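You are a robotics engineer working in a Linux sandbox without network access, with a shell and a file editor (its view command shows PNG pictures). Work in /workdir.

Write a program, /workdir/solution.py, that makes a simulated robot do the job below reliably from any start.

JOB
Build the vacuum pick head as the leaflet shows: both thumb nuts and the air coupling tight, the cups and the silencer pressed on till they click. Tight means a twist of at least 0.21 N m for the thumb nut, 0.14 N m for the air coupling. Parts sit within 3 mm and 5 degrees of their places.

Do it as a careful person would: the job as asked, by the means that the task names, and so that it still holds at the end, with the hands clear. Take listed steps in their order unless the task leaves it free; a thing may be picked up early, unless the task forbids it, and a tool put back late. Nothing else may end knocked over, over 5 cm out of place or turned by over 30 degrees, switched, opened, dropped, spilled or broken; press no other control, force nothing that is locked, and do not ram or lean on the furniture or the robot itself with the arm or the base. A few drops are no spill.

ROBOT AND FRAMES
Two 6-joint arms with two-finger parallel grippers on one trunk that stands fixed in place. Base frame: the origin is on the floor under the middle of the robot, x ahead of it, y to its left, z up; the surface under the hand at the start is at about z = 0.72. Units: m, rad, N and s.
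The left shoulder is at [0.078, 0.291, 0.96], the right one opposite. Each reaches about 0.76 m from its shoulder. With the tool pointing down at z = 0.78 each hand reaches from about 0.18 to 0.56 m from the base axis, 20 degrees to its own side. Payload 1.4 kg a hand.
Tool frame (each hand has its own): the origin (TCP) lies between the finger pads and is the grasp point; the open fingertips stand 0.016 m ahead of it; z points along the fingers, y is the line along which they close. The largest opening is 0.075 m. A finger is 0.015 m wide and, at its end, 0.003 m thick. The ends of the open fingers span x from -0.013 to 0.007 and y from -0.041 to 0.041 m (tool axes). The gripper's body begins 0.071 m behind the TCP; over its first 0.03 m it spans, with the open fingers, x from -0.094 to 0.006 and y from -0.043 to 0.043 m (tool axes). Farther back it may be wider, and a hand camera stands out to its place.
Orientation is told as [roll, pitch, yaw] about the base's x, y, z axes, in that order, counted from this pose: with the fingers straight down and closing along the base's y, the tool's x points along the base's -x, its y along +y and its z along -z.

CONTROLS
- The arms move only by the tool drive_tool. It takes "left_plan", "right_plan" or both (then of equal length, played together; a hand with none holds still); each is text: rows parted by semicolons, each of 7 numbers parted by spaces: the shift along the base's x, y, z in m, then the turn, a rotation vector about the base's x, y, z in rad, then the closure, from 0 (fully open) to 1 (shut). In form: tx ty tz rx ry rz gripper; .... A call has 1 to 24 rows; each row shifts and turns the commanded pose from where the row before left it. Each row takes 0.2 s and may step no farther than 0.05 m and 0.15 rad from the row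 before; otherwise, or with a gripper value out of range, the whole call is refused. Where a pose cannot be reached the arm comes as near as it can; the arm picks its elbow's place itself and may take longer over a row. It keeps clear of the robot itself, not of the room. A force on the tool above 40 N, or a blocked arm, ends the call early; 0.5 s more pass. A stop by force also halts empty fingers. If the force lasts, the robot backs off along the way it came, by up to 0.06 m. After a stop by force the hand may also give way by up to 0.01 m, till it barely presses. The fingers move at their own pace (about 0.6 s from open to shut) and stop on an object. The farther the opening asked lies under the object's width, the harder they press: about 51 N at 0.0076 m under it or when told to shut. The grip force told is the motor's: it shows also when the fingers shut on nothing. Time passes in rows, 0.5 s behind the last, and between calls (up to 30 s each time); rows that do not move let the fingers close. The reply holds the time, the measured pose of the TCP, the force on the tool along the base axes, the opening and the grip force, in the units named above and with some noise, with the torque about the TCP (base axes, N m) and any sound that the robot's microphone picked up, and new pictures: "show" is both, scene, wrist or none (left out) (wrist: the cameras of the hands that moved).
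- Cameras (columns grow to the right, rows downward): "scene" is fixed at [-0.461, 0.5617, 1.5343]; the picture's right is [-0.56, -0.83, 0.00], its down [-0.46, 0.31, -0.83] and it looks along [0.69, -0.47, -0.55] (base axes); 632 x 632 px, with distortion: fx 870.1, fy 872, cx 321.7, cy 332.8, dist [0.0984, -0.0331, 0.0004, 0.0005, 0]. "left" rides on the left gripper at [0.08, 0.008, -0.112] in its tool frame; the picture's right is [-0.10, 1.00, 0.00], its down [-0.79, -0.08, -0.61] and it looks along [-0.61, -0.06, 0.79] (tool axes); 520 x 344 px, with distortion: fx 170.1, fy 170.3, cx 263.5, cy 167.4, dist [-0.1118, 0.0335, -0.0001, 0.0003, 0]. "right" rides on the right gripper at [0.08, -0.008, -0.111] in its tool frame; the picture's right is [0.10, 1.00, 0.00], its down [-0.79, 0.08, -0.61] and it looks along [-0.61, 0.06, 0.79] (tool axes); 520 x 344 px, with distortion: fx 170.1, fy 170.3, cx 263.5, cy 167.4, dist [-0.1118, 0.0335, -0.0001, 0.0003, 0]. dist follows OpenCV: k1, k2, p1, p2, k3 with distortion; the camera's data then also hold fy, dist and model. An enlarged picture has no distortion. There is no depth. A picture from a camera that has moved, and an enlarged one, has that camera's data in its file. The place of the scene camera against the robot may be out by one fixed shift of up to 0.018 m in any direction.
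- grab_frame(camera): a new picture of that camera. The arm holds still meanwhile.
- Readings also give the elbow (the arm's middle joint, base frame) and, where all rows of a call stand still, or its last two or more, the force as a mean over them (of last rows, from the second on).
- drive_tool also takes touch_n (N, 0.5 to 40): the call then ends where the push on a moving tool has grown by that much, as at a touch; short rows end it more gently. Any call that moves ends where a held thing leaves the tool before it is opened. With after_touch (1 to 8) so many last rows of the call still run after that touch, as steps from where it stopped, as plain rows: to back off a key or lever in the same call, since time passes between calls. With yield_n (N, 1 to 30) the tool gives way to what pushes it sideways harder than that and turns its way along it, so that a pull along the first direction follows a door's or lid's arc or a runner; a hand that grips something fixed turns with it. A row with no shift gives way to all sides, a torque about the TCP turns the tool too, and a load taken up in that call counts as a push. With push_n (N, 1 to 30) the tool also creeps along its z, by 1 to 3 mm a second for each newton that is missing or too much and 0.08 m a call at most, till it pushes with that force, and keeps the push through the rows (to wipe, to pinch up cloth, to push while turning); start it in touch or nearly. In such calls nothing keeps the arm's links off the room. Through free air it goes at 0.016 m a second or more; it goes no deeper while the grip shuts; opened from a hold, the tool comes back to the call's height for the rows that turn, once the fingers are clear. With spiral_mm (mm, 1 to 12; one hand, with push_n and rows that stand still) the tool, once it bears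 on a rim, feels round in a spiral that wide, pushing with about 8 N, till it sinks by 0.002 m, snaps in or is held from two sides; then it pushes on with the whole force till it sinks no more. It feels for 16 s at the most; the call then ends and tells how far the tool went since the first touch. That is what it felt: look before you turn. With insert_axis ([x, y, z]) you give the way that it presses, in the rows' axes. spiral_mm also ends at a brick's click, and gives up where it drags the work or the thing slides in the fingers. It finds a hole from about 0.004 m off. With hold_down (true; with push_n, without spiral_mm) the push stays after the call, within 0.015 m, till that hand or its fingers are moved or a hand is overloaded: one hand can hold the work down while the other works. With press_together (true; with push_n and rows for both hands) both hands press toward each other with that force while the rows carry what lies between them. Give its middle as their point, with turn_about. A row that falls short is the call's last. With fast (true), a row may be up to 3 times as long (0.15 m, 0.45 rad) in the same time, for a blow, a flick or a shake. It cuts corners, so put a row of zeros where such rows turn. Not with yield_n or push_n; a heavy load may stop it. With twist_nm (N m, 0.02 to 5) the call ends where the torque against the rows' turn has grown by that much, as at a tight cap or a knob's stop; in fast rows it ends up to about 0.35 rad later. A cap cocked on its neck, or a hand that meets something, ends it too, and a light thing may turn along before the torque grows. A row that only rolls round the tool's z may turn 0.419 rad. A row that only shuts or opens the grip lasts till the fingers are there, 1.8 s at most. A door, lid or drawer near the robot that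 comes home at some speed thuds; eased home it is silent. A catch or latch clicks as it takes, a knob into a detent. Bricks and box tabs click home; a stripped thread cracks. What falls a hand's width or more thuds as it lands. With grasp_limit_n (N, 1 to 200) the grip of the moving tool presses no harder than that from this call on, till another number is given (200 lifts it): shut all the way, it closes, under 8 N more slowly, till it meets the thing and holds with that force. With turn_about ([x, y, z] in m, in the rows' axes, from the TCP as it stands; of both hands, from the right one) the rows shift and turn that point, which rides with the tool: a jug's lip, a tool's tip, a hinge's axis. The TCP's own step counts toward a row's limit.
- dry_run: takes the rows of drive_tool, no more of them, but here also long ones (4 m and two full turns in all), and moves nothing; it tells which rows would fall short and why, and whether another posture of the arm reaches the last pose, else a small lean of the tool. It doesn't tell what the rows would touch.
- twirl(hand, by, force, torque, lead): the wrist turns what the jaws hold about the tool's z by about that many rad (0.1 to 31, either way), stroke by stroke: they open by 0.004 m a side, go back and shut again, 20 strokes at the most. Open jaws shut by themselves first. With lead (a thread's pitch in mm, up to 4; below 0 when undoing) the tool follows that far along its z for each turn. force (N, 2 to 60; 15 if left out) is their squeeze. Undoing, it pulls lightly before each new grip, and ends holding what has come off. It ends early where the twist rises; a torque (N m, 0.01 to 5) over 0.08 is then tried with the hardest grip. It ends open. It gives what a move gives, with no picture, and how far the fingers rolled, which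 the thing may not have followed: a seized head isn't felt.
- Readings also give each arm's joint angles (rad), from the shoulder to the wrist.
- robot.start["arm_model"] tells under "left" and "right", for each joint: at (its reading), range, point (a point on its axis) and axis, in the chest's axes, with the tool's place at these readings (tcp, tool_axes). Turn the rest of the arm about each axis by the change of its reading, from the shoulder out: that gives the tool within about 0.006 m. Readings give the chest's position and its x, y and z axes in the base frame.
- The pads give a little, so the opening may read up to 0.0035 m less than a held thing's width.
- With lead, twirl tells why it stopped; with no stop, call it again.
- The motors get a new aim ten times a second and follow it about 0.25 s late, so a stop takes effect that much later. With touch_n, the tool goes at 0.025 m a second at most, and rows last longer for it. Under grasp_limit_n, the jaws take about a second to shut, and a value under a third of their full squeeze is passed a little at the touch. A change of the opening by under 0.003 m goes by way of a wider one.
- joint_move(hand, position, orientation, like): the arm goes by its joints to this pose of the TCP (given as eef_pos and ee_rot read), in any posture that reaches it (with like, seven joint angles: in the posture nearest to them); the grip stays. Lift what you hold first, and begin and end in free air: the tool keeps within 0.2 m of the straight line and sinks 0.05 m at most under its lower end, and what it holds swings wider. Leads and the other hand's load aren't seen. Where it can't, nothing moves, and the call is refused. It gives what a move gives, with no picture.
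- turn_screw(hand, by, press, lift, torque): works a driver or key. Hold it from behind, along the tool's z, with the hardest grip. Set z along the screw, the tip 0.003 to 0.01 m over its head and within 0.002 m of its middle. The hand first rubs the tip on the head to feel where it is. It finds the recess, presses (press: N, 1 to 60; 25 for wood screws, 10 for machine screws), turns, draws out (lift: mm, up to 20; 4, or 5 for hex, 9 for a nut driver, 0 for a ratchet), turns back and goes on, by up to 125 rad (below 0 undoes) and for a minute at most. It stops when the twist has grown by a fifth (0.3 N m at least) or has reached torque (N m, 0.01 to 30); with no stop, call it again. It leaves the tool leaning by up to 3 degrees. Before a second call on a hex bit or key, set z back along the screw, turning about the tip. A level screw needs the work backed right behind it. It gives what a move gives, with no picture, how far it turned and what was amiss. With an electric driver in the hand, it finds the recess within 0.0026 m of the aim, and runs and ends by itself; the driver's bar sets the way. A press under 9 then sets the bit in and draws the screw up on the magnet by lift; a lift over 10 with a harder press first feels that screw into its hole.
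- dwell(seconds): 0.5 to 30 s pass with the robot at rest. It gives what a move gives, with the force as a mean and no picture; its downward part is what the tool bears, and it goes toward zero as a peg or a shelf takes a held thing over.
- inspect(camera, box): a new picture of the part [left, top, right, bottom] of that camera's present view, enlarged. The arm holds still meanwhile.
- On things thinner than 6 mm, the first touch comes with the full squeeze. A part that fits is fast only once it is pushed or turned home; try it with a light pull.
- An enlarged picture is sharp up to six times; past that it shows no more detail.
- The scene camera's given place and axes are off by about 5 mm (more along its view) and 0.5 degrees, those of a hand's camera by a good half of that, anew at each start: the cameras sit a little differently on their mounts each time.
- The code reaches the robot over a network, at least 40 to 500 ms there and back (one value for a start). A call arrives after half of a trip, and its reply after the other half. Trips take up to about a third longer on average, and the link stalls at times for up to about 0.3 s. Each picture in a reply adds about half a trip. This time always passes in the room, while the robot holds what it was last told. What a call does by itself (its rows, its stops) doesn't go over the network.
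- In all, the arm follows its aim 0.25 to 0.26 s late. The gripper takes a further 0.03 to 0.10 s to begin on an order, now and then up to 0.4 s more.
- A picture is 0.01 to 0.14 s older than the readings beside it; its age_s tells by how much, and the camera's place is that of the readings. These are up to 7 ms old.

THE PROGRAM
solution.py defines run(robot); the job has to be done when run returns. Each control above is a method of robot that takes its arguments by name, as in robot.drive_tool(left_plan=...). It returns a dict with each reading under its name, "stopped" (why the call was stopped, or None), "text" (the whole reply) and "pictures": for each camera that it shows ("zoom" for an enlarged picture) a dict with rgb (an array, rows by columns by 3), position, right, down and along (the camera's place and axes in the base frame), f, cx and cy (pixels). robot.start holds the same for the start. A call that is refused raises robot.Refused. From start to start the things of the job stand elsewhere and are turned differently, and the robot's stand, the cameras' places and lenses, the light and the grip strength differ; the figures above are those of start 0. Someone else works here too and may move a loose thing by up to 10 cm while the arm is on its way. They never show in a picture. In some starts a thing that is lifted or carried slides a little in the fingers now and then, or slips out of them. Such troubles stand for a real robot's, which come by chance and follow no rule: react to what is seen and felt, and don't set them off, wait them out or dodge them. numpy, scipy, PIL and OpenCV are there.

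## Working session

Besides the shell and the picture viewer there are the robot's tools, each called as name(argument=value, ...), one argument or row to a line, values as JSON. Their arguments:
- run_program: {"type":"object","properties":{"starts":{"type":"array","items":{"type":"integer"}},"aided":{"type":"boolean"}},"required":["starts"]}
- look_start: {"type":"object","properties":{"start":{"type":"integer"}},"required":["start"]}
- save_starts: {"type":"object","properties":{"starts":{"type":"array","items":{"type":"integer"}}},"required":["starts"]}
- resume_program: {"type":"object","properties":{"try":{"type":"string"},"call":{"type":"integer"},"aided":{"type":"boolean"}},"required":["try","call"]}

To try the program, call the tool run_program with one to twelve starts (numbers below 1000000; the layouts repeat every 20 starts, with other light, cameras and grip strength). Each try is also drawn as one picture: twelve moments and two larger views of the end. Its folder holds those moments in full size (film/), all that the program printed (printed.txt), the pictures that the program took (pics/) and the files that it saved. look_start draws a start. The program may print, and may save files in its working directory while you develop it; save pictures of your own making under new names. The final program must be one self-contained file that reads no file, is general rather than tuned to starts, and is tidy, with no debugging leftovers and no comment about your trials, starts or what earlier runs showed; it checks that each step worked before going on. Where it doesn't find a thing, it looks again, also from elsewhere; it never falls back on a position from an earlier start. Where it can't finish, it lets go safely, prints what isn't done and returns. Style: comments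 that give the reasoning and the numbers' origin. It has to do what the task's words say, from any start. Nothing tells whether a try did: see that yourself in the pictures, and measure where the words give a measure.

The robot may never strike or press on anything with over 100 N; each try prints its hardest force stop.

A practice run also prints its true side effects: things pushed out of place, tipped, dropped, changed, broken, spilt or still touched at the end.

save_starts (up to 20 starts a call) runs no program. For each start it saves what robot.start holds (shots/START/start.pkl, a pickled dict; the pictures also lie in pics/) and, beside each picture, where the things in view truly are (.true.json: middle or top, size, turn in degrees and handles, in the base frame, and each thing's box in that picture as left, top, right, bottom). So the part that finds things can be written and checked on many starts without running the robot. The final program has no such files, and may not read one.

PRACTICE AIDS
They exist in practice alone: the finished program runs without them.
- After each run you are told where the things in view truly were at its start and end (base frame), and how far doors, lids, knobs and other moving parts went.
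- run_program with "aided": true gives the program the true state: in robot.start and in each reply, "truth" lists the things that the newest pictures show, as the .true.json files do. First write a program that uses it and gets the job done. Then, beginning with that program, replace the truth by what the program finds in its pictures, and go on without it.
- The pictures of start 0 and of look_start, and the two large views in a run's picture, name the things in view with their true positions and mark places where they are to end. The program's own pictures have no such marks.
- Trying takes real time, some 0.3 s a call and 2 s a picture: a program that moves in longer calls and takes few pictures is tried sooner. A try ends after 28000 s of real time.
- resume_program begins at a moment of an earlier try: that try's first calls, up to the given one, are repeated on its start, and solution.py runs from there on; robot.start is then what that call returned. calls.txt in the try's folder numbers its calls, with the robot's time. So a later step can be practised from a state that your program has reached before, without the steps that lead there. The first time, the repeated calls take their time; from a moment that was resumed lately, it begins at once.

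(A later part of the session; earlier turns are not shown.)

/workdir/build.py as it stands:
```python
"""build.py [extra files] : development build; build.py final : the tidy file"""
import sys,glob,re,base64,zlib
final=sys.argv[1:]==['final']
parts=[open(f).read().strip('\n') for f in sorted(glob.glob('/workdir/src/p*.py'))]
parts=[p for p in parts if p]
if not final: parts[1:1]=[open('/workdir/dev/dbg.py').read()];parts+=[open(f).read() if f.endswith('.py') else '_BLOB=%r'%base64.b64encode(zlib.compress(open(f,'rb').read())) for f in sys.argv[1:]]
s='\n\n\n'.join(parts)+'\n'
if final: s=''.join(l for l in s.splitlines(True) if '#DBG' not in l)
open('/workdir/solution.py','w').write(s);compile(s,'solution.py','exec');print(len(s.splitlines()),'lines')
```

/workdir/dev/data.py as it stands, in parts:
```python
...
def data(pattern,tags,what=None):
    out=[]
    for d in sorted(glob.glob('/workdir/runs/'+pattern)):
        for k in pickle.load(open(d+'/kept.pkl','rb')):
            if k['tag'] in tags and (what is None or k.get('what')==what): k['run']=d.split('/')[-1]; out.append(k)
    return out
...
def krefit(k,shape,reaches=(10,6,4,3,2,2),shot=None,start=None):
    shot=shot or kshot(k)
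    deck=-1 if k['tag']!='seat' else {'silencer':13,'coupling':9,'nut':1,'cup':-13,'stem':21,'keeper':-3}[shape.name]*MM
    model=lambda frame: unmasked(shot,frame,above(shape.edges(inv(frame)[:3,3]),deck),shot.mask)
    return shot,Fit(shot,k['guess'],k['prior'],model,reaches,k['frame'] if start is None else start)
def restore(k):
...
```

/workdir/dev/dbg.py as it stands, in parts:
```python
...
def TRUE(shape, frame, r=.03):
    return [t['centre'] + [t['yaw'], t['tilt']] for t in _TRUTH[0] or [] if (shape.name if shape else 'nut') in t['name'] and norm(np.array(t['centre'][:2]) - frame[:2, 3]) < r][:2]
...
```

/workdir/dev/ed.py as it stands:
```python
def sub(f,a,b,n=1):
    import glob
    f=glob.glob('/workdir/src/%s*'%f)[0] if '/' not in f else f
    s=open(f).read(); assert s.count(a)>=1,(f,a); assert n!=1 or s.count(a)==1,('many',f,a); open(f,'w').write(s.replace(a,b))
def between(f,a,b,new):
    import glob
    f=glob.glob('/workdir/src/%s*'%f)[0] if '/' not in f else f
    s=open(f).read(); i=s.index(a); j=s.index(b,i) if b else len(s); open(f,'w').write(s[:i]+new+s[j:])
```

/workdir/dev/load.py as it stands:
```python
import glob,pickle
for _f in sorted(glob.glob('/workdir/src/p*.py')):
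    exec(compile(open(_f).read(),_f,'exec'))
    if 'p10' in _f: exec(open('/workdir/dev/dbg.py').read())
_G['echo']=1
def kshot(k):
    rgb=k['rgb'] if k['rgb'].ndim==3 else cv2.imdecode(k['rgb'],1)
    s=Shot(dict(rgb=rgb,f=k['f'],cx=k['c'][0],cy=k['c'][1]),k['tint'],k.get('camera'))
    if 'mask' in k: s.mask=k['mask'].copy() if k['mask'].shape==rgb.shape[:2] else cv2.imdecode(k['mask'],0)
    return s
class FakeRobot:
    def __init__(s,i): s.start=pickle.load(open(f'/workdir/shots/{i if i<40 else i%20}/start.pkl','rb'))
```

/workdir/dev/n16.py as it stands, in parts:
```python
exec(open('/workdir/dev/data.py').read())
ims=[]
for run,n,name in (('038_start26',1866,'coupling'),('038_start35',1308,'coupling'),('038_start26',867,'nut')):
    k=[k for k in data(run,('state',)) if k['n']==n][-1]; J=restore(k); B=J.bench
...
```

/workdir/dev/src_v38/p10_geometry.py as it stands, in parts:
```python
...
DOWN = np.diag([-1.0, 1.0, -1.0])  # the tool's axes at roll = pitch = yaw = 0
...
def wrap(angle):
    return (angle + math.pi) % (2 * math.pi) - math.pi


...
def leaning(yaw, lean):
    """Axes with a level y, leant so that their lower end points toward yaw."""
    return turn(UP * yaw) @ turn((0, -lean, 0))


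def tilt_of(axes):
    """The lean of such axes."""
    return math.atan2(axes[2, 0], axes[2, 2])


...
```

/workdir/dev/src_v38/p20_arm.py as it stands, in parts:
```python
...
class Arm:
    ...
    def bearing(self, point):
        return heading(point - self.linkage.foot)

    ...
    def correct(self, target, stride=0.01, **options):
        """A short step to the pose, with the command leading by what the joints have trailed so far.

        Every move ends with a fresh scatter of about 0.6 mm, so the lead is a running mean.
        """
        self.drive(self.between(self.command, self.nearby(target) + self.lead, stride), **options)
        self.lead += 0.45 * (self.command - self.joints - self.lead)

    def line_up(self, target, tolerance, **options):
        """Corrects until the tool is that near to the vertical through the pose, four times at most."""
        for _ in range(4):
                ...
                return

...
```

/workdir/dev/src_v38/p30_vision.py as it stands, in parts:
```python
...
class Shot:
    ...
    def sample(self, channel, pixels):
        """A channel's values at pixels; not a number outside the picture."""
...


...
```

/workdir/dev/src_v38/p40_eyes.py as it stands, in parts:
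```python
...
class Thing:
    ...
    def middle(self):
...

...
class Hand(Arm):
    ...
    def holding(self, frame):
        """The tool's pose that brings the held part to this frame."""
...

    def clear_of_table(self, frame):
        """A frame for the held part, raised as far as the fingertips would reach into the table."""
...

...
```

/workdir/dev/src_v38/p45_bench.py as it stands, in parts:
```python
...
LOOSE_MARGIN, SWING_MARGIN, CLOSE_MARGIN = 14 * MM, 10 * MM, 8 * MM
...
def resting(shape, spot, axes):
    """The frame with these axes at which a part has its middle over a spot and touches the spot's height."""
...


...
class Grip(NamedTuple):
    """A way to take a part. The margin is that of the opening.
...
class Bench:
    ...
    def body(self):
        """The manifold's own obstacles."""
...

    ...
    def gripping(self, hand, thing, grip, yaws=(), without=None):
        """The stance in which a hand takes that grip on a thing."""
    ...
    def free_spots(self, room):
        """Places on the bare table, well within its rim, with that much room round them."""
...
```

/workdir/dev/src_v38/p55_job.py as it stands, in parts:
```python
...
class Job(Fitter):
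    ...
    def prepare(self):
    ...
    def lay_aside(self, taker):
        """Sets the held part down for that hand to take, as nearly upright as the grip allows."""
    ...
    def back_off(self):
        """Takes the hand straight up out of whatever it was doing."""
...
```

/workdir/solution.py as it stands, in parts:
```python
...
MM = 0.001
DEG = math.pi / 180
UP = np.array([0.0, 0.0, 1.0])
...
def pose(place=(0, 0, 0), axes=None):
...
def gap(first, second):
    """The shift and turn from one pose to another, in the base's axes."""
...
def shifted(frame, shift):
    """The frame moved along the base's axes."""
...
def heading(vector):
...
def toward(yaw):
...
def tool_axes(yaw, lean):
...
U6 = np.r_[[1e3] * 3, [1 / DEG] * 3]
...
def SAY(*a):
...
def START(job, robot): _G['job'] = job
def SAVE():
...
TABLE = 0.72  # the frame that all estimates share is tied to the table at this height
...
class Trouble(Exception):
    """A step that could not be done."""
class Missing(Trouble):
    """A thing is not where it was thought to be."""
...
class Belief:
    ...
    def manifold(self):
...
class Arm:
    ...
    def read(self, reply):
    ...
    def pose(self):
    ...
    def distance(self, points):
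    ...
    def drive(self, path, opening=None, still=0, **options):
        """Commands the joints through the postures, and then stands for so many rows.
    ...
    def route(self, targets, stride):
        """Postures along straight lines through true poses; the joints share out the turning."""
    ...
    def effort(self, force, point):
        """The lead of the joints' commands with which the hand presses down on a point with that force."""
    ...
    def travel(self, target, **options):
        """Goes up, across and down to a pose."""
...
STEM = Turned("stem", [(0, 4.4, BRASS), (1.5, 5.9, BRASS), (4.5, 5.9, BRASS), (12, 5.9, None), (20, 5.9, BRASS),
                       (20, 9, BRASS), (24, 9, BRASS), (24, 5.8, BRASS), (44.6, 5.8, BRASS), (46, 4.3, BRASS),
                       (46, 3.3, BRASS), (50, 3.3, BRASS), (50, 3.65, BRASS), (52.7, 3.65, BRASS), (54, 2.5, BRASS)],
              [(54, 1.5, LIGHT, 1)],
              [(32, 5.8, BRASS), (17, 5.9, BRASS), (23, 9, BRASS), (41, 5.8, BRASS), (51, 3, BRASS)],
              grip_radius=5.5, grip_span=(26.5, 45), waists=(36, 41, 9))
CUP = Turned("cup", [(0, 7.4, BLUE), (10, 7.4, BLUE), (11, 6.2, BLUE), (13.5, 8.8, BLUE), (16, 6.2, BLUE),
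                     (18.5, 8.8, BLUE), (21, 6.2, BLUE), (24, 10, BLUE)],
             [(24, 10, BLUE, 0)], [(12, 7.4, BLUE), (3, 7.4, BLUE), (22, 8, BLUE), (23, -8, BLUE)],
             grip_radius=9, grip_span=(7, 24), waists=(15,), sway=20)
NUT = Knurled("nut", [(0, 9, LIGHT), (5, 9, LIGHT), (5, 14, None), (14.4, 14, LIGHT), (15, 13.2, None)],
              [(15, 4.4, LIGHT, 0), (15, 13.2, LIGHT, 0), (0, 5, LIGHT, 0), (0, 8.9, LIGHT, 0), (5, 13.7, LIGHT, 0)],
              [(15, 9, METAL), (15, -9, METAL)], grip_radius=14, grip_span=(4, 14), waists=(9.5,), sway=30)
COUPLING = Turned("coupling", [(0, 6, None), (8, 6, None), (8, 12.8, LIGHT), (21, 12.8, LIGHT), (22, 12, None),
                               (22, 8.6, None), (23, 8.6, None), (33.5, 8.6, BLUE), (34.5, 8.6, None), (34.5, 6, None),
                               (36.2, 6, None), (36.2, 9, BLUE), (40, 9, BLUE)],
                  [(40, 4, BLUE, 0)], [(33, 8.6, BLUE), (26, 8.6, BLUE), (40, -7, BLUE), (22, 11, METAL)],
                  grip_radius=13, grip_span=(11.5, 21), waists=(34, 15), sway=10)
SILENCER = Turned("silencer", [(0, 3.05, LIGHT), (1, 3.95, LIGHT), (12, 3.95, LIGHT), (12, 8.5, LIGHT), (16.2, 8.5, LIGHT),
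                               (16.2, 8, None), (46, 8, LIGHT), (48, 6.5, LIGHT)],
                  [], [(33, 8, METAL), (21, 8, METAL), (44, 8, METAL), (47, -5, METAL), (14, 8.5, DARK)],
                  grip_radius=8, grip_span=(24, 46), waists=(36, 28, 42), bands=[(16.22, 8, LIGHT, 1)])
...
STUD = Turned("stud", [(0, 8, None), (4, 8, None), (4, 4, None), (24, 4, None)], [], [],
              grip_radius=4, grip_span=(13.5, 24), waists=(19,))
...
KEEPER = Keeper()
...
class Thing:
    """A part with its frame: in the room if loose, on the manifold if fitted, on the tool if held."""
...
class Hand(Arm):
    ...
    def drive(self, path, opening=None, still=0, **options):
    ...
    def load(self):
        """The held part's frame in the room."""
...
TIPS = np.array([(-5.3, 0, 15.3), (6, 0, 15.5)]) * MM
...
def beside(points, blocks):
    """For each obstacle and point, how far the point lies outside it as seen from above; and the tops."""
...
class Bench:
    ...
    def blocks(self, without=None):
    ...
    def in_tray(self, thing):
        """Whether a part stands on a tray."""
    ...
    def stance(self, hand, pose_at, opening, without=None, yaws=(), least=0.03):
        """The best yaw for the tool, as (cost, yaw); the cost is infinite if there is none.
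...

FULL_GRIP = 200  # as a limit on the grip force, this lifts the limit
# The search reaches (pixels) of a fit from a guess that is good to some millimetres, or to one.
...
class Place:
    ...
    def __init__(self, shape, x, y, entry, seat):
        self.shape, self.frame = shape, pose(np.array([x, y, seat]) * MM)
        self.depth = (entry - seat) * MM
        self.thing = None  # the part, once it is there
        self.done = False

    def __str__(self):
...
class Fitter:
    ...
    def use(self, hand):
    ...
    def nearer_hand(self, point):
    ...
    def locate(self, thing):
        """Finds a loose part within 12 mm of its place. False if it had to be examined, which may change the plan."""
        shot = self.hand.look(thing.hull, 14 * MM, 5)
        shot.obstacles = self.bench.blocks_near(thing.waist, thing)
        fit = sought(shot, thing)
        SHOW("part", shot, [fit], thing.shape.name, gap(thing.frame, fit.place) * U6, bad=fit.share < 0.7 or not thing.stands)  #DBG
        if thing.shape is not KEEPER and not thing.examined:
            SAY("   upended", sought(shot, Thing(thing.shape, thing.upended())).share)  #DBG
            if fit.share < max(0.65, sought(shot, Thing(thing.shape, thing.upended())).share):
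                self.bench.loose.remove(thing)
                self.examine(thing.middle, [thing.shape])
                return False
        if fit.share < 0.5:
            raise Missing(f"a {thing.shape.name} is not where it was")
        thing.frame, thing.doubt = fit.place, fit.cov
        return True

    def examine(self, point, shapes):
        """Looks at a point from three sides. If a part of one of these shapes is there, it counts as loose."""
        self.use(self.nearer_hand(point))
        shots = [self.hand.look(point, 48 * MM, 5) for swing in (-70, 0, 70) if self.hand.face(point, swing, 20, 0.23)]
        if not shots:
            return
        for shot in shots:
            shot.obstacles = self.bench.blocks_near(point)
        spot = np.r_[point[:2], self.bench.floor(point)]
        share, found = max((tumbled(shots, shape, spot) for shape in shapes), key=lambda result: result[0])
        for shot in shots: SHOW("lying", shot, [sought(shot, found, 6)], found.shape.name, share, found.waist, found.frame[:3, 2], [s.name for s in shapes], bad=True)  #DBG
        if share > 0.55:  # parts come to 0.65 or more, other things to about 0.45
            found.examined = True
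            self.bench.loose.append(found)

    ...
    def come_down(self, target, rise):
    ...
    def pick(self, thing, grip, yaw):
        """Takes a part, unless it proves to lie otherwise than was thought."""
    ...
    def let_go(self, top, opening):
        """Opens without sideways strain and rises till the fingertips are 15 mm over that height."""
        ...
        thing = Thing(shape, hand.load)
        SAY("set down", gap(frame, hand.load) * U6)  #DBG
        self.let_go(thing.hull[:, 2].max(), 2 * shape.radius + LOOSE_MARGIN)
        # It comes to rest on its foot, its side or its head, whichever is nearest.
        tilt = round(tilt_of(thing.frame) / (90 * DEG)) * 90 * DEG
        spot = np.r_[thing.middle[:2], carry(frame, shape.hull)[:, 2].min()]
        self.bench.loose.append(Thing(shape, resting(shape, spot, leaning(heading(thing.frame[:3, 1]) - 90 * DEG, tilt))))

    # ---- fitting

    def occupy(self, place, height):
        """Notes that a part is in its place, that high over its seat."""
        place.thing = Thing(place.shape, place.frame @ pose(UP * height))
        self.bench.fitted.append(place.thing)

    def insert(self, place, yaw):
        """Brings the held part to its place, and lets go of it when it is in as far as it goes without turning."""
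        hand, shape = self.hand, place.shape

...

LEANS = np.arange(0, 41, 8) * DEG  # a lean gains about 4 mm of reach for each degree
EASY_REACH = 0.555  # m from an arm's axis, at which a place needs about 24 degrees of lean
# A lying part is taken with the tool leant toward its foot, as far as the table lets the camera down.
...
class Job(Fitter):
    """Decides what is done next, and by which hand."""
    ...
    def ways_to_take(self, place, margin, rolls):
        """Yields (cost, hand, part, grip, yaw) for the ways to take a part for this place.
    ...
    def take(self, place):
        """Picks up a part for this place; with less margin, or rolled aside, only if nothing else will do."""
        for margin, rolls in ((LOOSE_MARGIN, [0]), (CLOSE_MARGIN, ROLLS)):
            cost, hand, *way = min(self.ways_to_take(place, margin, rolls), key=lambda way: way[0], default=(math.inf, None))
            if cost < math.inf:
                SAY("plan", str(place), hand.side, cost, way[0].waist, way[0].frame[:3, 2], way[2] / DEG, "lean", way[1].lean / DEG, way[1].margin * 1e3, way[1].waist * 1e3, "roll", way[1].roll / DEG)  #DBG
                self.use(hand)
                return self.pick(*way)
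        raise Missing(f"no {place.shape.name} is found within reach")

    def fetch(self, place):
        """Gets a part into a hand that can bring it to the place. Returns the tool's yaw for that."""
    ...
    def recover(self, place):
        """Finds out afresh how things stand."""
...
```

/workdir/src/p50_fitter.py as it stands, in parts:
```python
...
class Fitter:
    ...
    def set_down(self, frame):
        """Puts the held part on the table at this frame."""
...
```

```bash
cd /workdir; cp -r src dev/src_v38b; cat > dev/c1.py <<'EOF'
exec(open('/workdir/dev/ed.py').read())
sub('p50','''        if thing.shape is not KEEPER and not thing.examined:
''','''        if thing.examined and len(fit.edges) < 60:
            return True  # it is hidden from here, but has been seen from three other sides
        if thing.shape is not KEEPER and not thing.examined:
''')
sub('p50','''        self.thing = None  # the part, once it is there
''','''        self.thing = None  # the part, once it is there
        self.failures = Counter()  # of each hand and grip, at taking a part for it
''')
sub('p55','''            cost, hand, *way = min(self.ways_to_take(place, margin, rolls), key=lambda way: way[0], default=(math.inf, None))
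            if cost < math.inf:
                SAY("plan", str(place), hand.side, cost, way[0].waist, way[0].frame[:3, 2], way[2] / DEG, "lean", way[1].lean / DEG, way[1].margin * 1e3, way[1].waist * 1e3, "roll", way[1].roll / DEG)  #DBG
                self.use(hand)
                return self.pick(*way)
        raise Missing(f"no {place.shape.name} is found within reach")
''','''            ways = [way for way in self.ways_to_take(place, margin, rolls) if way[0] < math.inf]
            if ways:
                _, hand, thing, grip, yaw = min(ways, key=lambda way: way[0] + 10 * place.failures[way[1], way[3]])
                SAY("plan", str(place), hand.side, _, thing.waist, thing.frame[:3, 2], yaw / DEG, "lean", grip.lean / DEG, grip.margin * 1e3, grip.waist * 1e3, "roll", grip.roll / DEG)  #DBG
                try:
                    self.use(hand)
                    return self.pick(thing, grip, yaw)
                except Trouble:
                    place.failures[hand, grip] += 1
                    raise
        hemmed = [thing for thing in self.bench.loose if thing.shape is place.shape and thing.examined]
        if not hemmed:
            raise Missing(f"no {place.shape.name} is found within reach")
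        self.rake(hemmed[0])
''')
sub('p50','''    # ---- fitting

''','''    def rake(self, thing):
        """Drags a part that the fingers cannot get round toward the open, with their shut tips on its top."""
        bench, hull, floor = self.bench, thing.hull, self.bench.floor(thing.middle)
        self.use(self.nearer_hand(thing.middle))
        hand, top = self.hand, hull[hull[:, 2] > hull[:, 2].max() - 2 * MM].mean(axis=0)
        walls = [one for one in bench.blocks(thing) if one[-1] > floor]
        space = lambda way: sum(min(beside(hull + way * share, walls)[0].min(), 15 * MM) for share in (0.3, 0.6, 1))
        way = max((toward(yaw * DEG) * 30 * MM for yaw in range(0, 360, 15)),
                  key=lambda way: space(way) - 0.2 * hand.distance(top + way))
        touching = lambda yaw, lean: pose(top, tool_axes(yaw, lean)) @ pose(-TIPS.mean(axis=0))
        stances = [(*bench.stance(hand, lambda yaw: touching(yaw, lean), 0, thing), lean) for lean in LEANS]
        _, yaw, lean = min(stances, key=lambda stance: stance[0] + 2 * stance[2])
        if yaw is None:
            raise Trouble(f"the fingers cannot get at the {thing.shape.name}")
        target = touching(yaw, lean)
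        SAY("rake", top, way * 1e3, yaw / DEG, lean / DEG, _)  #DBG
        hand.travel(shifted(target, UP * 25 * MM), opening=0)
        self.come_down(target, 25 * MM)
        path = hand.route([shifted(target, share * way - UP * 2 * MM) for share in (0, 1)], 4 * MM)
        hand.drive(np.array(path) + hand.lead + hand.effort(4, top), still=1)
        SAY("raked", gap(target, hand.pose) * U6, hand.force)  #DBG
        self.let_go(top[2], 0)
        bench.loose.remove(thing)
        self.examine(thing.middle + way / 2, [thing.shape])

    # ---- fitting

''')
sub('p55','''LEANS = np.arange(0, 41, 8) * DEG  # a lean gains about 4 mm of reach for each degree
''','')
sub('p50','''FULL_GRIP = 200''','''LEANS = np.arange(0, 41, 8) * DEG  # a lean gains about 4 mm of reach for each degree
FULL_GRIP = 200''')
sub('p50','if share > 0.55:  # parts come to 0.65 or more, other things to about 0.45','if share > 0.58:  # parts come to 0.65 or more, other things to 0.55 at most')
EOF
python3 dev/c1.py
cat > dev/mk_resume.py <<'EOF'
"""mk_resume.py RUN:n ... : blob of states for dev/e25.py"""
import sys
exec(open('/workdir/dev/data.py').read())
out=[]
for a in sys.argv[1:]:
    run,n=a.split(':'); n=int(n)
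    k=[k for k in data(run,('state',)) if k['n']==n][-1]
    log=pickle.load(open('/workdir/runs/%s/log.pkl'%run,'rb'))
    st=FakeRobot(int(run.split('start')[1])).start
    st={**st,'pictures':{s:st['pictures'][s] for s in ('left','right')}}
    clock=[l['reply']['clock'] for l in log[:n] if 'clock' in l['reply']][-1]
    k['walls']=k['walls'].astype('f2'); k['inland']=k['inland'].astype('f2')
    out.append((clock,st,k)); print(a,clock,k['why'])
pickle.dump(out,open('/workdir/dev/resume.blob','wb'))
EOF
cat > dev/e25.py <<'EOF'
import base64, zlib, types
def run(robot):
    SH={s.name:s for s in (STEM,CUP,NUT,COUPLING,SILENCER,KEEPER,STUD)}
    now=robot.dwell(seconds=.5)
    _,st,k=min(_pk.loads(zlib.decompress(base64.b64decode(_BLOB))),key=lambda c:abs(c[0]-now['clock']))
    J=Job(types.SimpleNamespace(start=st)); B=J.bench; START(J,robot); _G['echo']=1
    def th(t):
        if not t: return None
        x=Thing(SH[t[0]],t[1]); x.doubt=t[2]; x.examined=not B.in_tray(x) and x.shape is not KEEPER; return x
    J.belief.mean[:]=k['mean']; J.belief.cov[:]=k['cov']; B.trays=k['trays']; B.loose=[th(t) for t in k['loose']]; B.fitted=[th(t) for t in k['fitted']]; B.keeper_rest=k['rest']; B.walls=np.maximum(k['walls'].astype(float)-.0005,TABLE); B.inland=k['inland'].astype(float)
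    for h,(e,q,held) in zip(J.hands,k['hands']): h.eye,h.joints,h.held,h.robot=e,q,th(held),robot; h.read(now); h.command=h.joints.copy()
    J.hand=J.hands[k['hand']]; J.origin=J.belief.manifold
    for p,i in zip(J.places,k['places']): p.thing=None if i is None else B.fitted[i]
    name=[n for n in SH if n in k['why']][0]
    place=[p for p in J.places if p.shape.name==name and not p.thing][0]
    try:
        for attempt in range(2):
            try:
                if attempt: J.recover(place)
                J.fetch(place); print('FETCHED'); break
            except Trouble as t: SAY('TROUBLE',t)
    except Exception: import traceback; print(traceback.format_exc()[-1500:])
    SAVE()
EOF
python3 dev/mk_resume.py 038_start26:867 038_start21:1165 038_start35:1308 038_start26:1866 038_start21:477 && python3 build.py dev/resume.blob dev/e25.py; ls -la solution.py
cat > dev/n17.py <<'EOF'
exec(open('/workdir/dev/data.py').read())
for run,n,name in (('038_start26',1866,'coupling'),('038_start35',1308,'coupling'),('038_start26',867,'nut'),('038_start21',1165,'nut')):
    k=[k for k in data(run,('state',)) if k['n']==n][-1]; J=restore(k); B=J.bench; START(J,None)
    t=[t for t in B.loose if t.shape.name==name][0]; print(run,t.middle,t.frame[:3,2],B.floor(t.waist),J.belief.manifold[:2,3],heading(J.belief.manifold[:3,0])/DEG)
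    J.use=lambda h: setattr(J,'hand',h)
    try: J.rake(t)
    except Exception as e: print(repr(e)[:100])
EOF
python3 dev/n17.py
```

```text
038_start26:867 1431.1 no nut is found within reach
038_start21:1165 2422.6 no nut is found within reach
038_start35:1308 2900.9 no coupling is found within reach
038_start26:1866 3467.0 no coupling is found within reach
038_start21:477 852.0 survey
2382 lines
-rw-r--r-- 1 agent agent 4228723 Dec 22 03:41 solution.py
038_start26 [0.53 0.16 0.73] [ 0.31  0.92 -0.25] 0.72 [ 0.48 -0.05] 85.20060022557364
[0 0s] rake [0.524 0.152 0.741] [29.  -7.8  0. ] -17.77 8.00 0.00
AttributeError("'FakeRobot' object has no attribute 'drive_tool'")
038_start35 [0.52 0.2  0.74] [-0.9   0.44 -0.01] 0.732 [ 0.51 -0.06] -93.66343545283016
[0 0s] rake [0.526 0.197 0.751] [-30.   0.   0.] 27.59 0.00 0.21
AttributeError("'FakeRobot' object has no attribute 'drive_tool'")
038_start26 [ 0.51 -0.13  0.73] [-0.99  0.14  0.  ] 0.72 [ 0.48 -0.05] 85.33551966989593
[0 0s] rake [ 0.504 -0.129  0.747] [ 15. -26.   0.] -8.92 0.00 0.30
AttributeError("'FakeRobot' object has no attribute 'drive_tool'")
038_start21 [ 0.57 -0.19  0.73] [-0.79  0.61  0.01] 0.72 [ 0.56 -0.06] -69.99634314360472
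[0 0s] rake [ 0.571 -0.189  0.744] [-29.   -7.8   0. ] 112.25 0.00 0.52
AttributeError("'FakeRobot' object has no attribute 'drive_tool'")
```

```bash
cd /workdir; python3 dev/mk_resume.py 038_start26:867 038_start21:1165 038_start35:1308 038_start26:1866 038_start21:481 && python3 build.py dev/resume.blob dev/e25.py
```

```text
038_start26:867 1431.1 no nut is found within reach
038_start21:1165 2422.6 no nut is found within reach
038_start35:1308 2900.9 no coupling is found within reach
038_start26:1866 3467.0 no coupling is found within reach
038_start21:481 891.7 a stem is not where it was
2382 lines
```

resume_program(
  try="038_start26",
  call=867,
)

```text
start 26: the program ran to its end; ended at 1637 s after 108 calls; force stops 0; side effects: keeper nut is still touched; picture: runs/039_start26/film.png
truly, at the start (base frame, m): vacuum manifold middle [0.516, -0.057, 0.749], turned 85.0 degrees; brass stem middle [0.366, 0.24, 0.759], turned -108.0 degrees; brass stem middle [0.351, 0.192, 0.759], turned -108.0 degrees; brass stem middle [0.414, 0.224, 0.759], turned -108.0 degrees; brass stem middle [0.449, 0.189, 0.74], turned -75.0 degrees; brass stem middle [0.461, 0.209, 0.759], turned -108.0 degrees; brass stem middle [0.446, 0.161, 0.759], turned -108.0 degrees; keeper plate middle [0.416, -0.042, 0.74], turned -89.0 degrees; suction cup middle [0.43, -0.273, 0.744], turned -92.0 degrees; suction cup middle [0.429, -0.323, 0.744], turned -92.0 degrees; suction cup middle [0.48, -0.274, 0.744], turned -92.0 degrees; suction cup middle [0.479, -0.324, 0.744], turned -92.0 degrees; suction cup middle [0.53, -0.276, 0.744], turned -92.0 degrees; suction cup middle [0.529, -0.326, 0.744], turned -92.0 degrees; thumb nut middle [0.58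, -0.277, 0.739], turned -92.0 degrees; thumb nut middle [0.579, -0.327, 0.739], turned -92.0 degrees
truly, at the end (base frame, m): vacuum manifold middle [0.516, -0.057, 0.749], turned 85.0 degrees; brass stem middle [0.483, -0.135, 0.761], turned -147.0 degrees; brass stem middle [0.486, -0.102, 0.761], turned -109.0 degrees; brass stem middle [0.489, -0.071, 0.761], turned -137.0 degrees; brass stem middle [0.497, 0.026, 0.761], turned 151.0 degrees; brass stem middle [0.387, -0.307, 0.728], turned -154.0 degrees; brass stem middle [0.492, -0.038, 0.761], turned -127.0 degrees; keeper plate middle [0.421, -0.042, 0.74], turned -88.0 degrees; suction cup middle [0.43, -0.273, 0.744], turned -92.0 degrees; suction cup middle [0.429, -0.323, 0.744], turned -92.0 degrees; suction cup middle [0.48, -0.274, 0.744], turned -92.0 degrees; suction cup middle [0.479, -0.324, 0.744], turned -92.0 degrees; suction cup middle [0.53, -0.276, 0.744], turned -92.0 degrees; suction cup middle [0.529, -0.326, 0.744], turned -92.0 degrees; thumb nut middle [0.502, 0.071, 0.781], turned -54.0 degrees; thumb nut middle [0.369, -0.083, 0.797], turned 25.0 degrees
[0 0s] rake [ 0.504 -0.129  0.747] [ 15. -26.   0.] -8.92 0.00 0.30
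[6 1442s] raked [  9.9 -26.3 -15.7  -0.3   0.5  -0.2] [-4.  -0.2  0.5]
[18 1459s] lying 132/0.65 nut 0.35 [ 0.513 -0.113  0.749] [0.074 0.893 0.444] ['nut'] PIC
[18 1459s] lying 33/0.17 nut 0.35 [ 0.513 -0.113  0.749] [0.074 0.893 0.444] ['nut'] PIC
[18 1459s] lying 9/0.16 nut 0.35 [ 0.513 -0.113  0.749] [0.074 0.893 0.444] ['nut'] PIC
[18 1459s] TROUBLE no nut is found within reach
[24 1492s] man 590/0.80 0.03 [-0.372 -0.73   0.724 -0.115 -0.086 -0.013] 
[27 1497s] man 379/0.86 0.00 [ 1.3  1.8 -0.9  0.1  0.2  0. ] 
[27 1497s] seat 19/0.18 nut [ 0.1  0.1 -1.  -0.3  0.3  0. ] PIC
[74 1565s] lying 168/0.75 nut 0.70 [ 0.591 -0.135  0.723] [ 0. -0. -1.] ['nut'] PIC
[74 1565s] lying 188/0.83 nut 0.70 [ 0.591 -0.135  0.723] [ 0. -0. -1.] ['nut'] PIC
[74 1565s] lying 156/0.68 nut 0.70 [ 0.591 -0.135  0.723] [ 0. -0. -1.] ['nut'] PIC
[74 1565s] stock stem:0 keeper:0 nut:1 cup:6 coupling:1 silencer:1 least 0.59 lying [('nut', array([ 0.59, -0.14,  0.72]), array([ 0.  , -0.02, -1.  ]))]
[74 1565s] plan the nut at -126 mm along the manifold right 21.81 [ 0.591 -0.135  0.723] [ 0. -0. -1.] 37.50 lean 46.00 14.00 9.50 roll 0.00
[77 1597s] part 142/0.59 nut [-2.   0.5 -1.2  0.5 -0.3  0.1] PIC
[81 1601s] grip [-0.602  0.216 -0.527]
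[86 1605s] load 155/0.76 nut [ 1.2 -0.1 -0.2 -0.8  0.1 -0. ] 
[89 1614s] load 150/0.74 nut [ 0.336 -0.045 -0.125  0.017  0.069  0.   ] PIC
[93 1619s] set down [-0.1  3.   8.6  0.7  0.6  0.4]
[96 1623s] plan the nut at -126 mm along the manifold right 11.11 [ 0.361 -0.078  0.734] [ 0.449 -0.894  0.   ] 116.65 lean 46.00 14.00 9.50 roll 0.00
[99 1629s] part 89/0.86 nut [ 3.1 -5.1  0.2 -0.5 -0.2 -0.2] PIC
[99 1629s]    upended 0.50
[102 1632s] grip [-0.165 -0.069 -0.832]
[107 1637s] load 71/0.88 nut [-0.7 -0.  -0.2  0.1 -1.3 -0. ] 
FETCHED
[107 1637s] cpu 64.91
```

```bash
cd /workdir; cat > dev/e26.py <<'EOF'
import random
def _shove(self, thing):
    bench, hull, floor = self.bench, thing.hull, self.bench.floor(thing.middle)
    hand, top = self.hand, hull[hull[:, 2] > hull[:, 2].max() - 2 * MM].mean(axis=0)
    walls = [one for one in bench.blocks(thing) if one[-1] > floor]
    way = min((toward(y * DEG) for y in range(0, 360, 5)), key=lambda w: beside(thing.middle[None] + w * .02, walls)[0].min())
    d = beside(hull, walls)[0].min()
    yaw = min([heading(way) + k * math.pi / 2 for k in range(4)], key=lambda y: abs(wrap(y - hand.bearing(top))))
    back = -((hull - thing.middle) @ way).min()
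    at = lambda s, z: pose(np.r_[(thing.middle + way * s)[:2], floor + z], tool_axes(yaw, 0)) @ pose(-TIPS.mean(axis=0))
    hand.travel(at(-back - .014, .04), opening=0)
    hand.line_up(at(-back - .014, .007), .002)
    hand.drive(np.array(hand.route([at(-back - .005 + d, .007)], 2 * MM)) + hand.lead, still=2)
    hand.correct(at(-back - .012 + d, .007)); self.let_go(top[2] + .02, 0)
    bench.loose.remove(thing); self.examine(thing.middle + way * d, [thing.shape])
def _state(J, shape):
    t = [t for t in J.bench.loose if t.shape is shape and t.examined]
    if not t: SAY('   LOST'); return None
    t = t[-1]; SAY('   NOW', shape.name, t.middle, t.frame[:3, 2], 'gap', 1e3 * beside(t.hull, [o for o in J.bench.blocks(t) if o[-1] > J.bench.floor(t.middle)])[0].min(), TRUE(shape, pose(t.middle), .05))
    return t
def run(robot):
    J = Job(robot); START(J, robot); B = J.bench
    J.prepare(); R = random.Random(int(J.origin[0, 3] * 1e6))
    for shape in (NUT, COUPLING, NUT, STEM, SILENCER):
        try:
            things = [t for t in B.loose if t.shape is shape and t.stands and not t.examined]
            thing = min(things, key=lambda t: J.nearer_hand(t.waist).distance(t.waist)); hand = J.nearer_hand(thing.waist); J.use(hand)
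            grip = Grip(40 * DEG, waist=shape.waist); J.pick(thing, grip, B.gripping(hand, thing, grip)[1])
            spots = B.free_spots(shape.length / 2 + 22 * MM); room = beside(spots, B.body() + B.trays)[0].min(axis=0)
            spots = spots[(room < shape.length / 2 + 35 * MM) & (hand.distance(spots) > .27) & (hand.distance(spots) < .46)]
            sign = np.sign(tilt_of(DOWN @ hand.held.frame[:3, :3]))
            walls = B.body() + B.trays; found = None
            for spot in R.sample(list(spots), len(spots)):
                way = min((y * DEG for y in range(0, 360, 5)), key=lambda y: beside(spot[None] + toward(y) * .02, walls)[0].min())
                for yaw in (way + 90 * DEG, way - 90 * DEG):
                    frame = hand.clear_of_table(resting(shape, spot, leaning(yaw, 90 * DEG * sign)))
                    if B.stance(hand, lambda _: hand.holding(frame), 2 * shape.radius + LOOSE_MARGIN, yaws=[heading(frame[:3, 1]) - 90 * DEG])[0] < 3: found = frame; break
                if found is not None: break
            if found is None: SAY('NO SPOT'); J.lay_aside(hand); continue
            J.set_down(found)
            thing = B.loose.pop(); J.examine(thing.middle, [shape])
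            t = _state(J, shape)
            if t: _shove(J, t); t = _state(J, shape)
            if t: J.rake(t); t = _state(J, shape)
            if t: t.examined = False; t.shape = shape
        except Trouble as e: SAY('TROUBLE', e); J.back_off()
        except Exception: import traceback; print(traceback.format_exc()[-800:]); J.back_off()
    SAVE()
EOF
python3 build.py dev/e26.py
```

```text
2404 lines
```

run_program(
  starts=[21,22],
  aided=true,
)

```text
start 21: the program ran to its end; ended at 291 s after 189 calls; force stops 0; side effects: none; picture: runs/040_start21/film.png
truly, at the start (base frame, m): vacuum manifold middle [0.562, -0.06, 0.749], turned -79.0 degrees; brass stem middle [0.381, 0.243, 0.759], turned -106.0 degrees; brass stem middle [0.368, 0.194, 0.759], turned -106.0 degrees; brass stem middle [0.43, 0.229, 0.759], turned -106.0 degrees; brass stem middle [0.428, 0.192, 0.759], turned -140.0 degrees; brass stem middle [0.478, 0.215, 0.759], turned -106.0 degrees; brass stem middle [0.464, 0.167, 0.759], turned -106.0 degrees; keeper plate middle [0.411, -0.079, 0.74], turned -105.0 degrees; suction cup middle [0.437, -0.312, 0.744], turned -77.0 degrees; suction cup middle [0.448, -0.361, 0.744], turned -77.0 degrees; suction cup middle [0.485, -0.301, 0.744], turned -77.0 degrees; suction cup middle [0.496, -0.35, 0.744], turned -77.0 degrees; suction cup middle [0.534, -0.29, 0.744], turned -77.0 degrees; suction cup middle [0.545, -0.338, 0.744], turned -77.0 degrees; thumb nut middle [0.583, -0.279, 0.739], turned -77.0 degrees; thumb nut middle [0.594, -0.327, 0.739], turned -77.0 degrees
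truly, at the end (base frame, m): vacuum manifold middle [0.562, -0.06, 0.749], turned -79.0 degrees; brass stem middle [0.387, 0.358, 0.747], turned -86.0 degrees; brass stem middle [0.368, 0.194, 0.759], turned -106.0 degrees; brass stem middle [0.43, 0.229, 0.759], turned -106.0 degrees; brass stem middle [0.428, 0.192, 0.759], turned -140.0 degrees; brass stem middle [0.478, 0.215, 0.759], turned -106.0 degrees; brass stem middle [0.464, 0.167, 0.759], turned -106.0 degrees; keeper plate middle [0.411, -0.079, 0.74], turned -105.0 degrees; suction cup middle [0.437, -0.312, 0.744], turned -77.0 degrees; suction cup middle [0.448, -0.361, 0.744], turned -77.0 degrees; suction cup middle [0.485, -0.301, 0.744], turned -77.0 degrees; suction cup middle [0.496, -0.35, 0.744], turned -77.0 degrees; suction cup middle [0.534, -0.29, 0.744], turned -77.0 degrees; suction cup middle [0.545, -0.339, 0.744], turned -77.0 degrees; thumb nut middle [0.336, -0.36, 0.727], turned -82.0 degrees; thumb nut middle [0.594, -0.327, 0.739], turned -77.0 degrees
Traceback (most recent call last):
  File "solution.py", line 2386, in run
    sign = np.sign(tilt_of(DOWN @ hand.held.frame[:3, :3]))
                                  ^^^^^^^^^^^^^^^
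AttributeError: 'NoneType' object has no attribute 'frame'

start 22: the program ran to its end; ended at 443 s after 234 calls; force stops 0; side effects: none; picture: runs/040_start22/film.png
truly, at the start (base frame, m): vacuum manifold middle [0.422, 0.02, 0.749], turned -107.0 degrees; brass stem middle [0.317, 0.26, 0.759], turned -89.0 degrees; brass stem middle [0.318, 0.21, 0.759], turned -89.0 degrees; brass stem middle [0.367, 0.261, 0.759], turned -89.0 degrees; brass stem middle [0.385, 0.218, 0.759], turned -169.0 degrees; brass stem middle [0.417, 0.262, 0.759], turned -89.0 degrees; brass stem middle [0.418, 0.212, 0.759], turned -89.0 degrees; keeper plate middle [0.243, 0.059, 0.74], turned -89.0 degrees; suction cup middle [0.254, -0.202, 0.744], turned -121.0 degrees; suction cup middle [0.229, -0.245, 0.744], turned -121.0 degrees; suction cup middle [0.297, -0.228, 0.744], turned -121.0 degrees; suction cup middle [0.271, -0.271, 0.744], turned -121.0 degrees; suction cup middle [0.34, -0.254, 0.744], turned -121.0 degrees; suction cup middle [0.3, -0.302, 0.744], turned -153.0 degrees; thumb nut middle [0.383, -0.279, 0.739], turned -121.0 degrees; thumb nut middle [0.357, -0.322, 0.739], turned -121.0 degrees
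truly, at the end (base frame, m): vacuum manifold middle [0.422, 0.02, 0.749], turned -107.0 degrees; brass stem middle [0.366, 0.321, 0.747], turned -37.0 degrees; brass stem middle [0.318, 0.21, 0.759], turned -89.0 degrees; brass stem middle [0.367, 0.261, 0.759], turned -89.0 degrees; brass stem middle [0.385, 0.218, 0.759], turned -169.0 degrees; brass stem middle [0.417, 0.262, 0.759], turned -89.0 degrees; brass stem middle [0.418, 0.212, 0.759], turned -89.0 degrees; keeper plate middle [0.243, 0.059, 0.74], turned -89.0 degrees; suction cup middle [0.254, -0.202, 0.744], turned -121.0 degrees; suction cup middle [0.228, -0.245, 0.744], turned -121.0 degrees; suction cup middle [0.297, -0.228, 0.744], turned -121.0 degrees; suction cup middle [0.271, -0.271, 0.744], turned -121.0 degrees; suction cup middle [0.34, -0.254, 0.744], turned -121.0 degrees; suction cup middle [0.299, -0.302, 0.744], turned -153.0 degrees; thumb nut middle [0.383, -0.28, 0.739], turned -121.0 degrees; thumb nut middle [0.366, -0.061, 0.727], turned -79.0 degrees
Traceback (most recent call last):
  File "solution.py", line 2386, in run
    sign = np.sign(tilt_of(DOWN @ hand.held.frame[:3, :3]))
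                                  ^^^^^^^^^^^^^^^
AttributeError: 'NoneType' object has no attribute 'frame'
```

```bash
cd /workdir; for s in 21 22; do grep -vE "\] (man|eye|keeper|grip|load|part|   upended|lying) " runs/040_start$s/trace.txt | cut -c1-200; done
```

```text
[86 117s] stock stem:6 keeper:1 nut:2 cup:6 coupling:1 silencer:1 least 0.58 lying []
[97 136s] NO SPOT
[104 146s] set down [ 3.1  0.2  0.6  0.  -1.1  0.1]
[119 166s] NO SPOT
[126 176s] set down [ 1.6  0.7  0.5  0.1 -0.5 -0.1]
[158 252s] NO SPOT
[165 261s] set down [ 6.5  1.6  1.9  0.3 -1.2  0. ]
[179 278s] NO SPOT
[186 287s] set down [ 2.8  0.9  1.4  0.  -0.8  0.1]
[189 291s] cpu 45.50
[86 121s] stock stem:6 keeper:1 nut:2 cup:6 coupling:1 silencer:1 least 0.67 lying []
[97 141s] NO SPOT
[104 151s] set down [-0.049  0.797  0.558  0.172 -0.308  0.447]
[126 183s] set down [ 0.  -0.7 15.2 -1.5  1.   0.3]
[139 205s]    NOW coupling [0.328 0.018 0.732] [ 0.4  0.9 -0. ] gap 27.39 []
[155 256s]    NOW coupling [0.353 0.009 0.73 ] [ 0.4  0.9 -0. ] gap 0.83 []
[155 256s] rake [0.348 0.002 0.743] [-26.  15.   0.] -95.91 0.00 0.26
[161 291s] raked [-27.2  15.   -1.3  -0.6  -0.2  -0.4] [-0.3  0.4  4.7]
[173 307s]    NOW coupling [0.337 0.017 0.731] [ 0.4  0.9 -0. ] gap 18.42 []
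[201 400s] NO SPOT
[208 411s] set down [ 1.9  0.5 -0.7 -0.2 -0.5 -0.1]
[224 429s] NO SPOT
[231 439s] set down [-0.5  1.1 -0.4 -0.  -0.1  0.1]
[234 443s] cpu 108.23
```

```bash
cd /workdir; python3 - <<'EOF'
exec(open('/workdir/dev/ed.py').read())
between('dev/e26.py',"            spots = B.free_spots","            if found is None","""            if not hand.held: continue
            found = None; walls = B.body() + B.trays; sign = np.sign(tilt_of(DOWN @ hand.held.frame[:3, :3]))
            spots = B.free_spots(shape.length / 2 + 20 * MM); spots = spots[(hand.distance(spots) > .24) & (hand.distance(spots) < .46)]
            spots = spots[np.argsort(beside(spots, walls)[0].min(axis=0))][:40]
            for tilt, spot in itertools.product((90, 80, 70), spots):
                way = min((y * DEG for y in range(0, 360, 5)), key=lambda y: beside(spot[None] + toward(y) * .02, walls)[0].min())
                for yaw in way + np.array([90, -90, 70, -70, 110, -110]) * DEG:
                    frame = hand.clear_of_table(resting(shape, spot, leaning(yaw, tilt * DEG * sign)))
                    if B.stance(hand, lambda _: hand.holding(frame), 2 * shape.radius + LOOSE_MARGIN, yaws=[heading(frame[:3, 1]) - 90 * DEG])[0] < 3: found = frame; break
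                if found is not None: break
""")
sub('dev/e26.py',"grip = Grip(40 * DEG, waist=shape.waist); J.pick(thing, grip, B.gripping(hand, thing, grip)[1])","""grip = Grip(46 * DEG, waist=shape.waist)
            if B.gripping(hand, thing, grip)[1] is None: grip = Grip(40 * DEG, waist=shape.waist)
            J.pick(thing, grip, B.gripping(hand, thing, grip)[1])""")
sub('dev/e26.py',"(NUT, COUPLING, NUT, STEM, SILENCER)","(NUT, NUT, STEM, SILENCER)")
EOF
python3 build.py dev/e26.py
```

```text
2406 lines
```

run_program(
  starts=[22,25],
  aided=true,
)

```text
start 22: the program ran to its end; ended at 858 s after 349 calls; force stops 0; side effects: none; picture: runs/041_start22/film.png
truly, at the start (base frame, m): vacuum manifold middle [0.422, 0.02, 0.749], turned -107.0 degrees; brass stem middle [0.317, 0.26, 0.759], turned -89.0 degrees; brass stem middle [0.318, 0.21, 0.759], turned -89.0 degrees; brass stem middle [0.367, 0.261, 0.759], turned -89.0 degrees; brass stem middle [0.385, 0.218, 0.759], turned -169.0 degrees; brass stem middle [0.417, 0.262, 0.759], turned -89.0 degrees; brass stem middle [0.418, 0.212, 0.759], turned -89.0 degrees; keeper plate middle [0.243, 0.059, 0.74], turned -89.0 degrees; suction cup middle [0.254, -0.202, 0.744], turned -121.0 degrees; suction cup middle [0.229, -0.245, 0.744], turned -121.0 degrees; suction cup middle [0.297, -0.228, 0.744], turned -121.0 degrees; suction cup middle [0.271, -0.271, 0.744], turned -121.0 degrees; suction cup middle [0.34, -0.254, 0.744], turned -121.0 degrees; suction cup middle [0.3, -0.302, 0.744], turned -153.0 degrees; thumb nut middle [0.383, -0.279, 0.739], turned -121.0 degrees; thumb nut middle [0.357, -0.322, 0.739], turned -121.0 degrees
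truly, at the end (base frame, m): vacuum manifold middle [0.422, 0.02, 0.749], turned -107.0 degrees; brass stem middle [0.287, 0.046, 0.728], turned -8.0 degrees; brass stem middle [0.318, 0.21, 0.759], turned -89.0 degrees; brass stem middle [0.367, 0.261, 0.759], turned -89.0 degrees; brass stem middle [0.385, 0.218, 0.759], turned -169.0 degrees; brass stem middle [0.417, 0.262, 0.759], turned -89.0 degrees; brass stem middle [0.418, 0.212, 0.759], turned -89.0 degrees; keeper plate middle [0.243, 0.059, 0.74], turned -89.0 degrees; suction cup middle [0.254, -0.202, 0.744], turned -121.0 degrees; suction cup middle [0.229, -0.245, 0.744], turned -121.0 degrees; suction cup middle [0.297, -0.228, 0.744], turned -121.0 degrees; suction cup middle [0.271, -0.271, 0.744], turned -121.0 degrees; suction cup middle [0.34, -0.254, 0.744], turned -121.0 degrees; suction cup middle [0.3, -0.302, 0.744], turned -153.0 degrees; thumb nut middle [0.342, -0.195, 0.727], turned 69.0 degrees; thumb nut middle [0.421, -0.312, 0.734], turned 142.0 degrees

start 25: the program ran to its end; ended at 815 s after 335 calls; force stops 0; side effects: none; picture: runs/041_start25/film.png
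truly, at the start (base frame, m): vacuum manifold middle [0.422, -0.031, 0.749], turned -102.0 degrees; brass stem middle [0.411, 0.287, 0.759], turned -80.0 degrees; brass stem middle [0.419, 0.238, 0.759], turned -80.0 degrees; brass stem middle [0.46, 0.295, 0.759], turned -80.0 degrees; brass stem middle [0.469, 0.246, 0.759], turned -80.0 degrees; brass stem middle [0.51, 0.304, 0.759], turned -80.0 degrees; brass stem middle [0.518, 0.254, 0.759], turned -80.0 degrees; keeper plate middle [0.263, 0.033, 0.74], turned -90.0 degrees; suction cup middle [0.278, -0.243, 0.744], turned -92.0 degrees; suction cup middle [0.276, -0.293, 0.744], turned -92.0 degrees; suction cup middle [0.317, -0.233, 0.744], turned 133.0 degrees; suction cup middle [0.326, -0.295, 0.744], turned -92.0 degrees; suction cup middle [0.378, -0.247, 0.744], turned -92.0 degrees; suction cup middle [0.376, -0.297, 0.744], turned -92.0 degrees; thumb nut middle [0.428, -0.249, 0.739], turned -92.0 degrees; thumb nut middle [0.426, -0.299, 0.739], turned -92.0 degrees
truly, at the end (base frame, m): vacuum manifold middle [0.421, -0.031, 0.749], turned -103.0 degrees; brass stem middle [0.365, 0.04, 0.729], turned -7.0 degrees; brass stem middle [0.421, 0.238, 0.759], turned -81.0 degrees; brass stem middle [0.46, 0.295, 0.759], turned -80.0 degrees; brass stem middle [0.469, 0.246, 0.759], turned -80.0 degrees; brass stem middle [0.51, 0.304, 0.759], turned -80.0 degrees; brass stem middle [0.518, 0.254, 0.759], turned -80.0 degrees; keeper plate middle [0.263, 0.033, 0.74], turned -90.0 degrees; suction cup middle [0.278, -0.243, 0.744], turned -92.0 degrees; suction cup middle [0.276, -0.293, 0.744], turned -92.0 degrees; suction cup middle [0.317, -0.233, 0.744], turned 133.0 degrees; suction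 cup middle [0.326, -0.295, 0.744], turned -92.0 degrees; suction cup middle [0.378, -0.247, 0.744], turned -92.0 degrees; suction cup middle [0.376, -0.297, 0.744], turned -92.0 degrees; thumb nut middle [0.495, -0.133, 0.727], turned 159.0 degrees; thumb nut middle [0.46, -0.137, 0.734], turned 129.0 degrees
```

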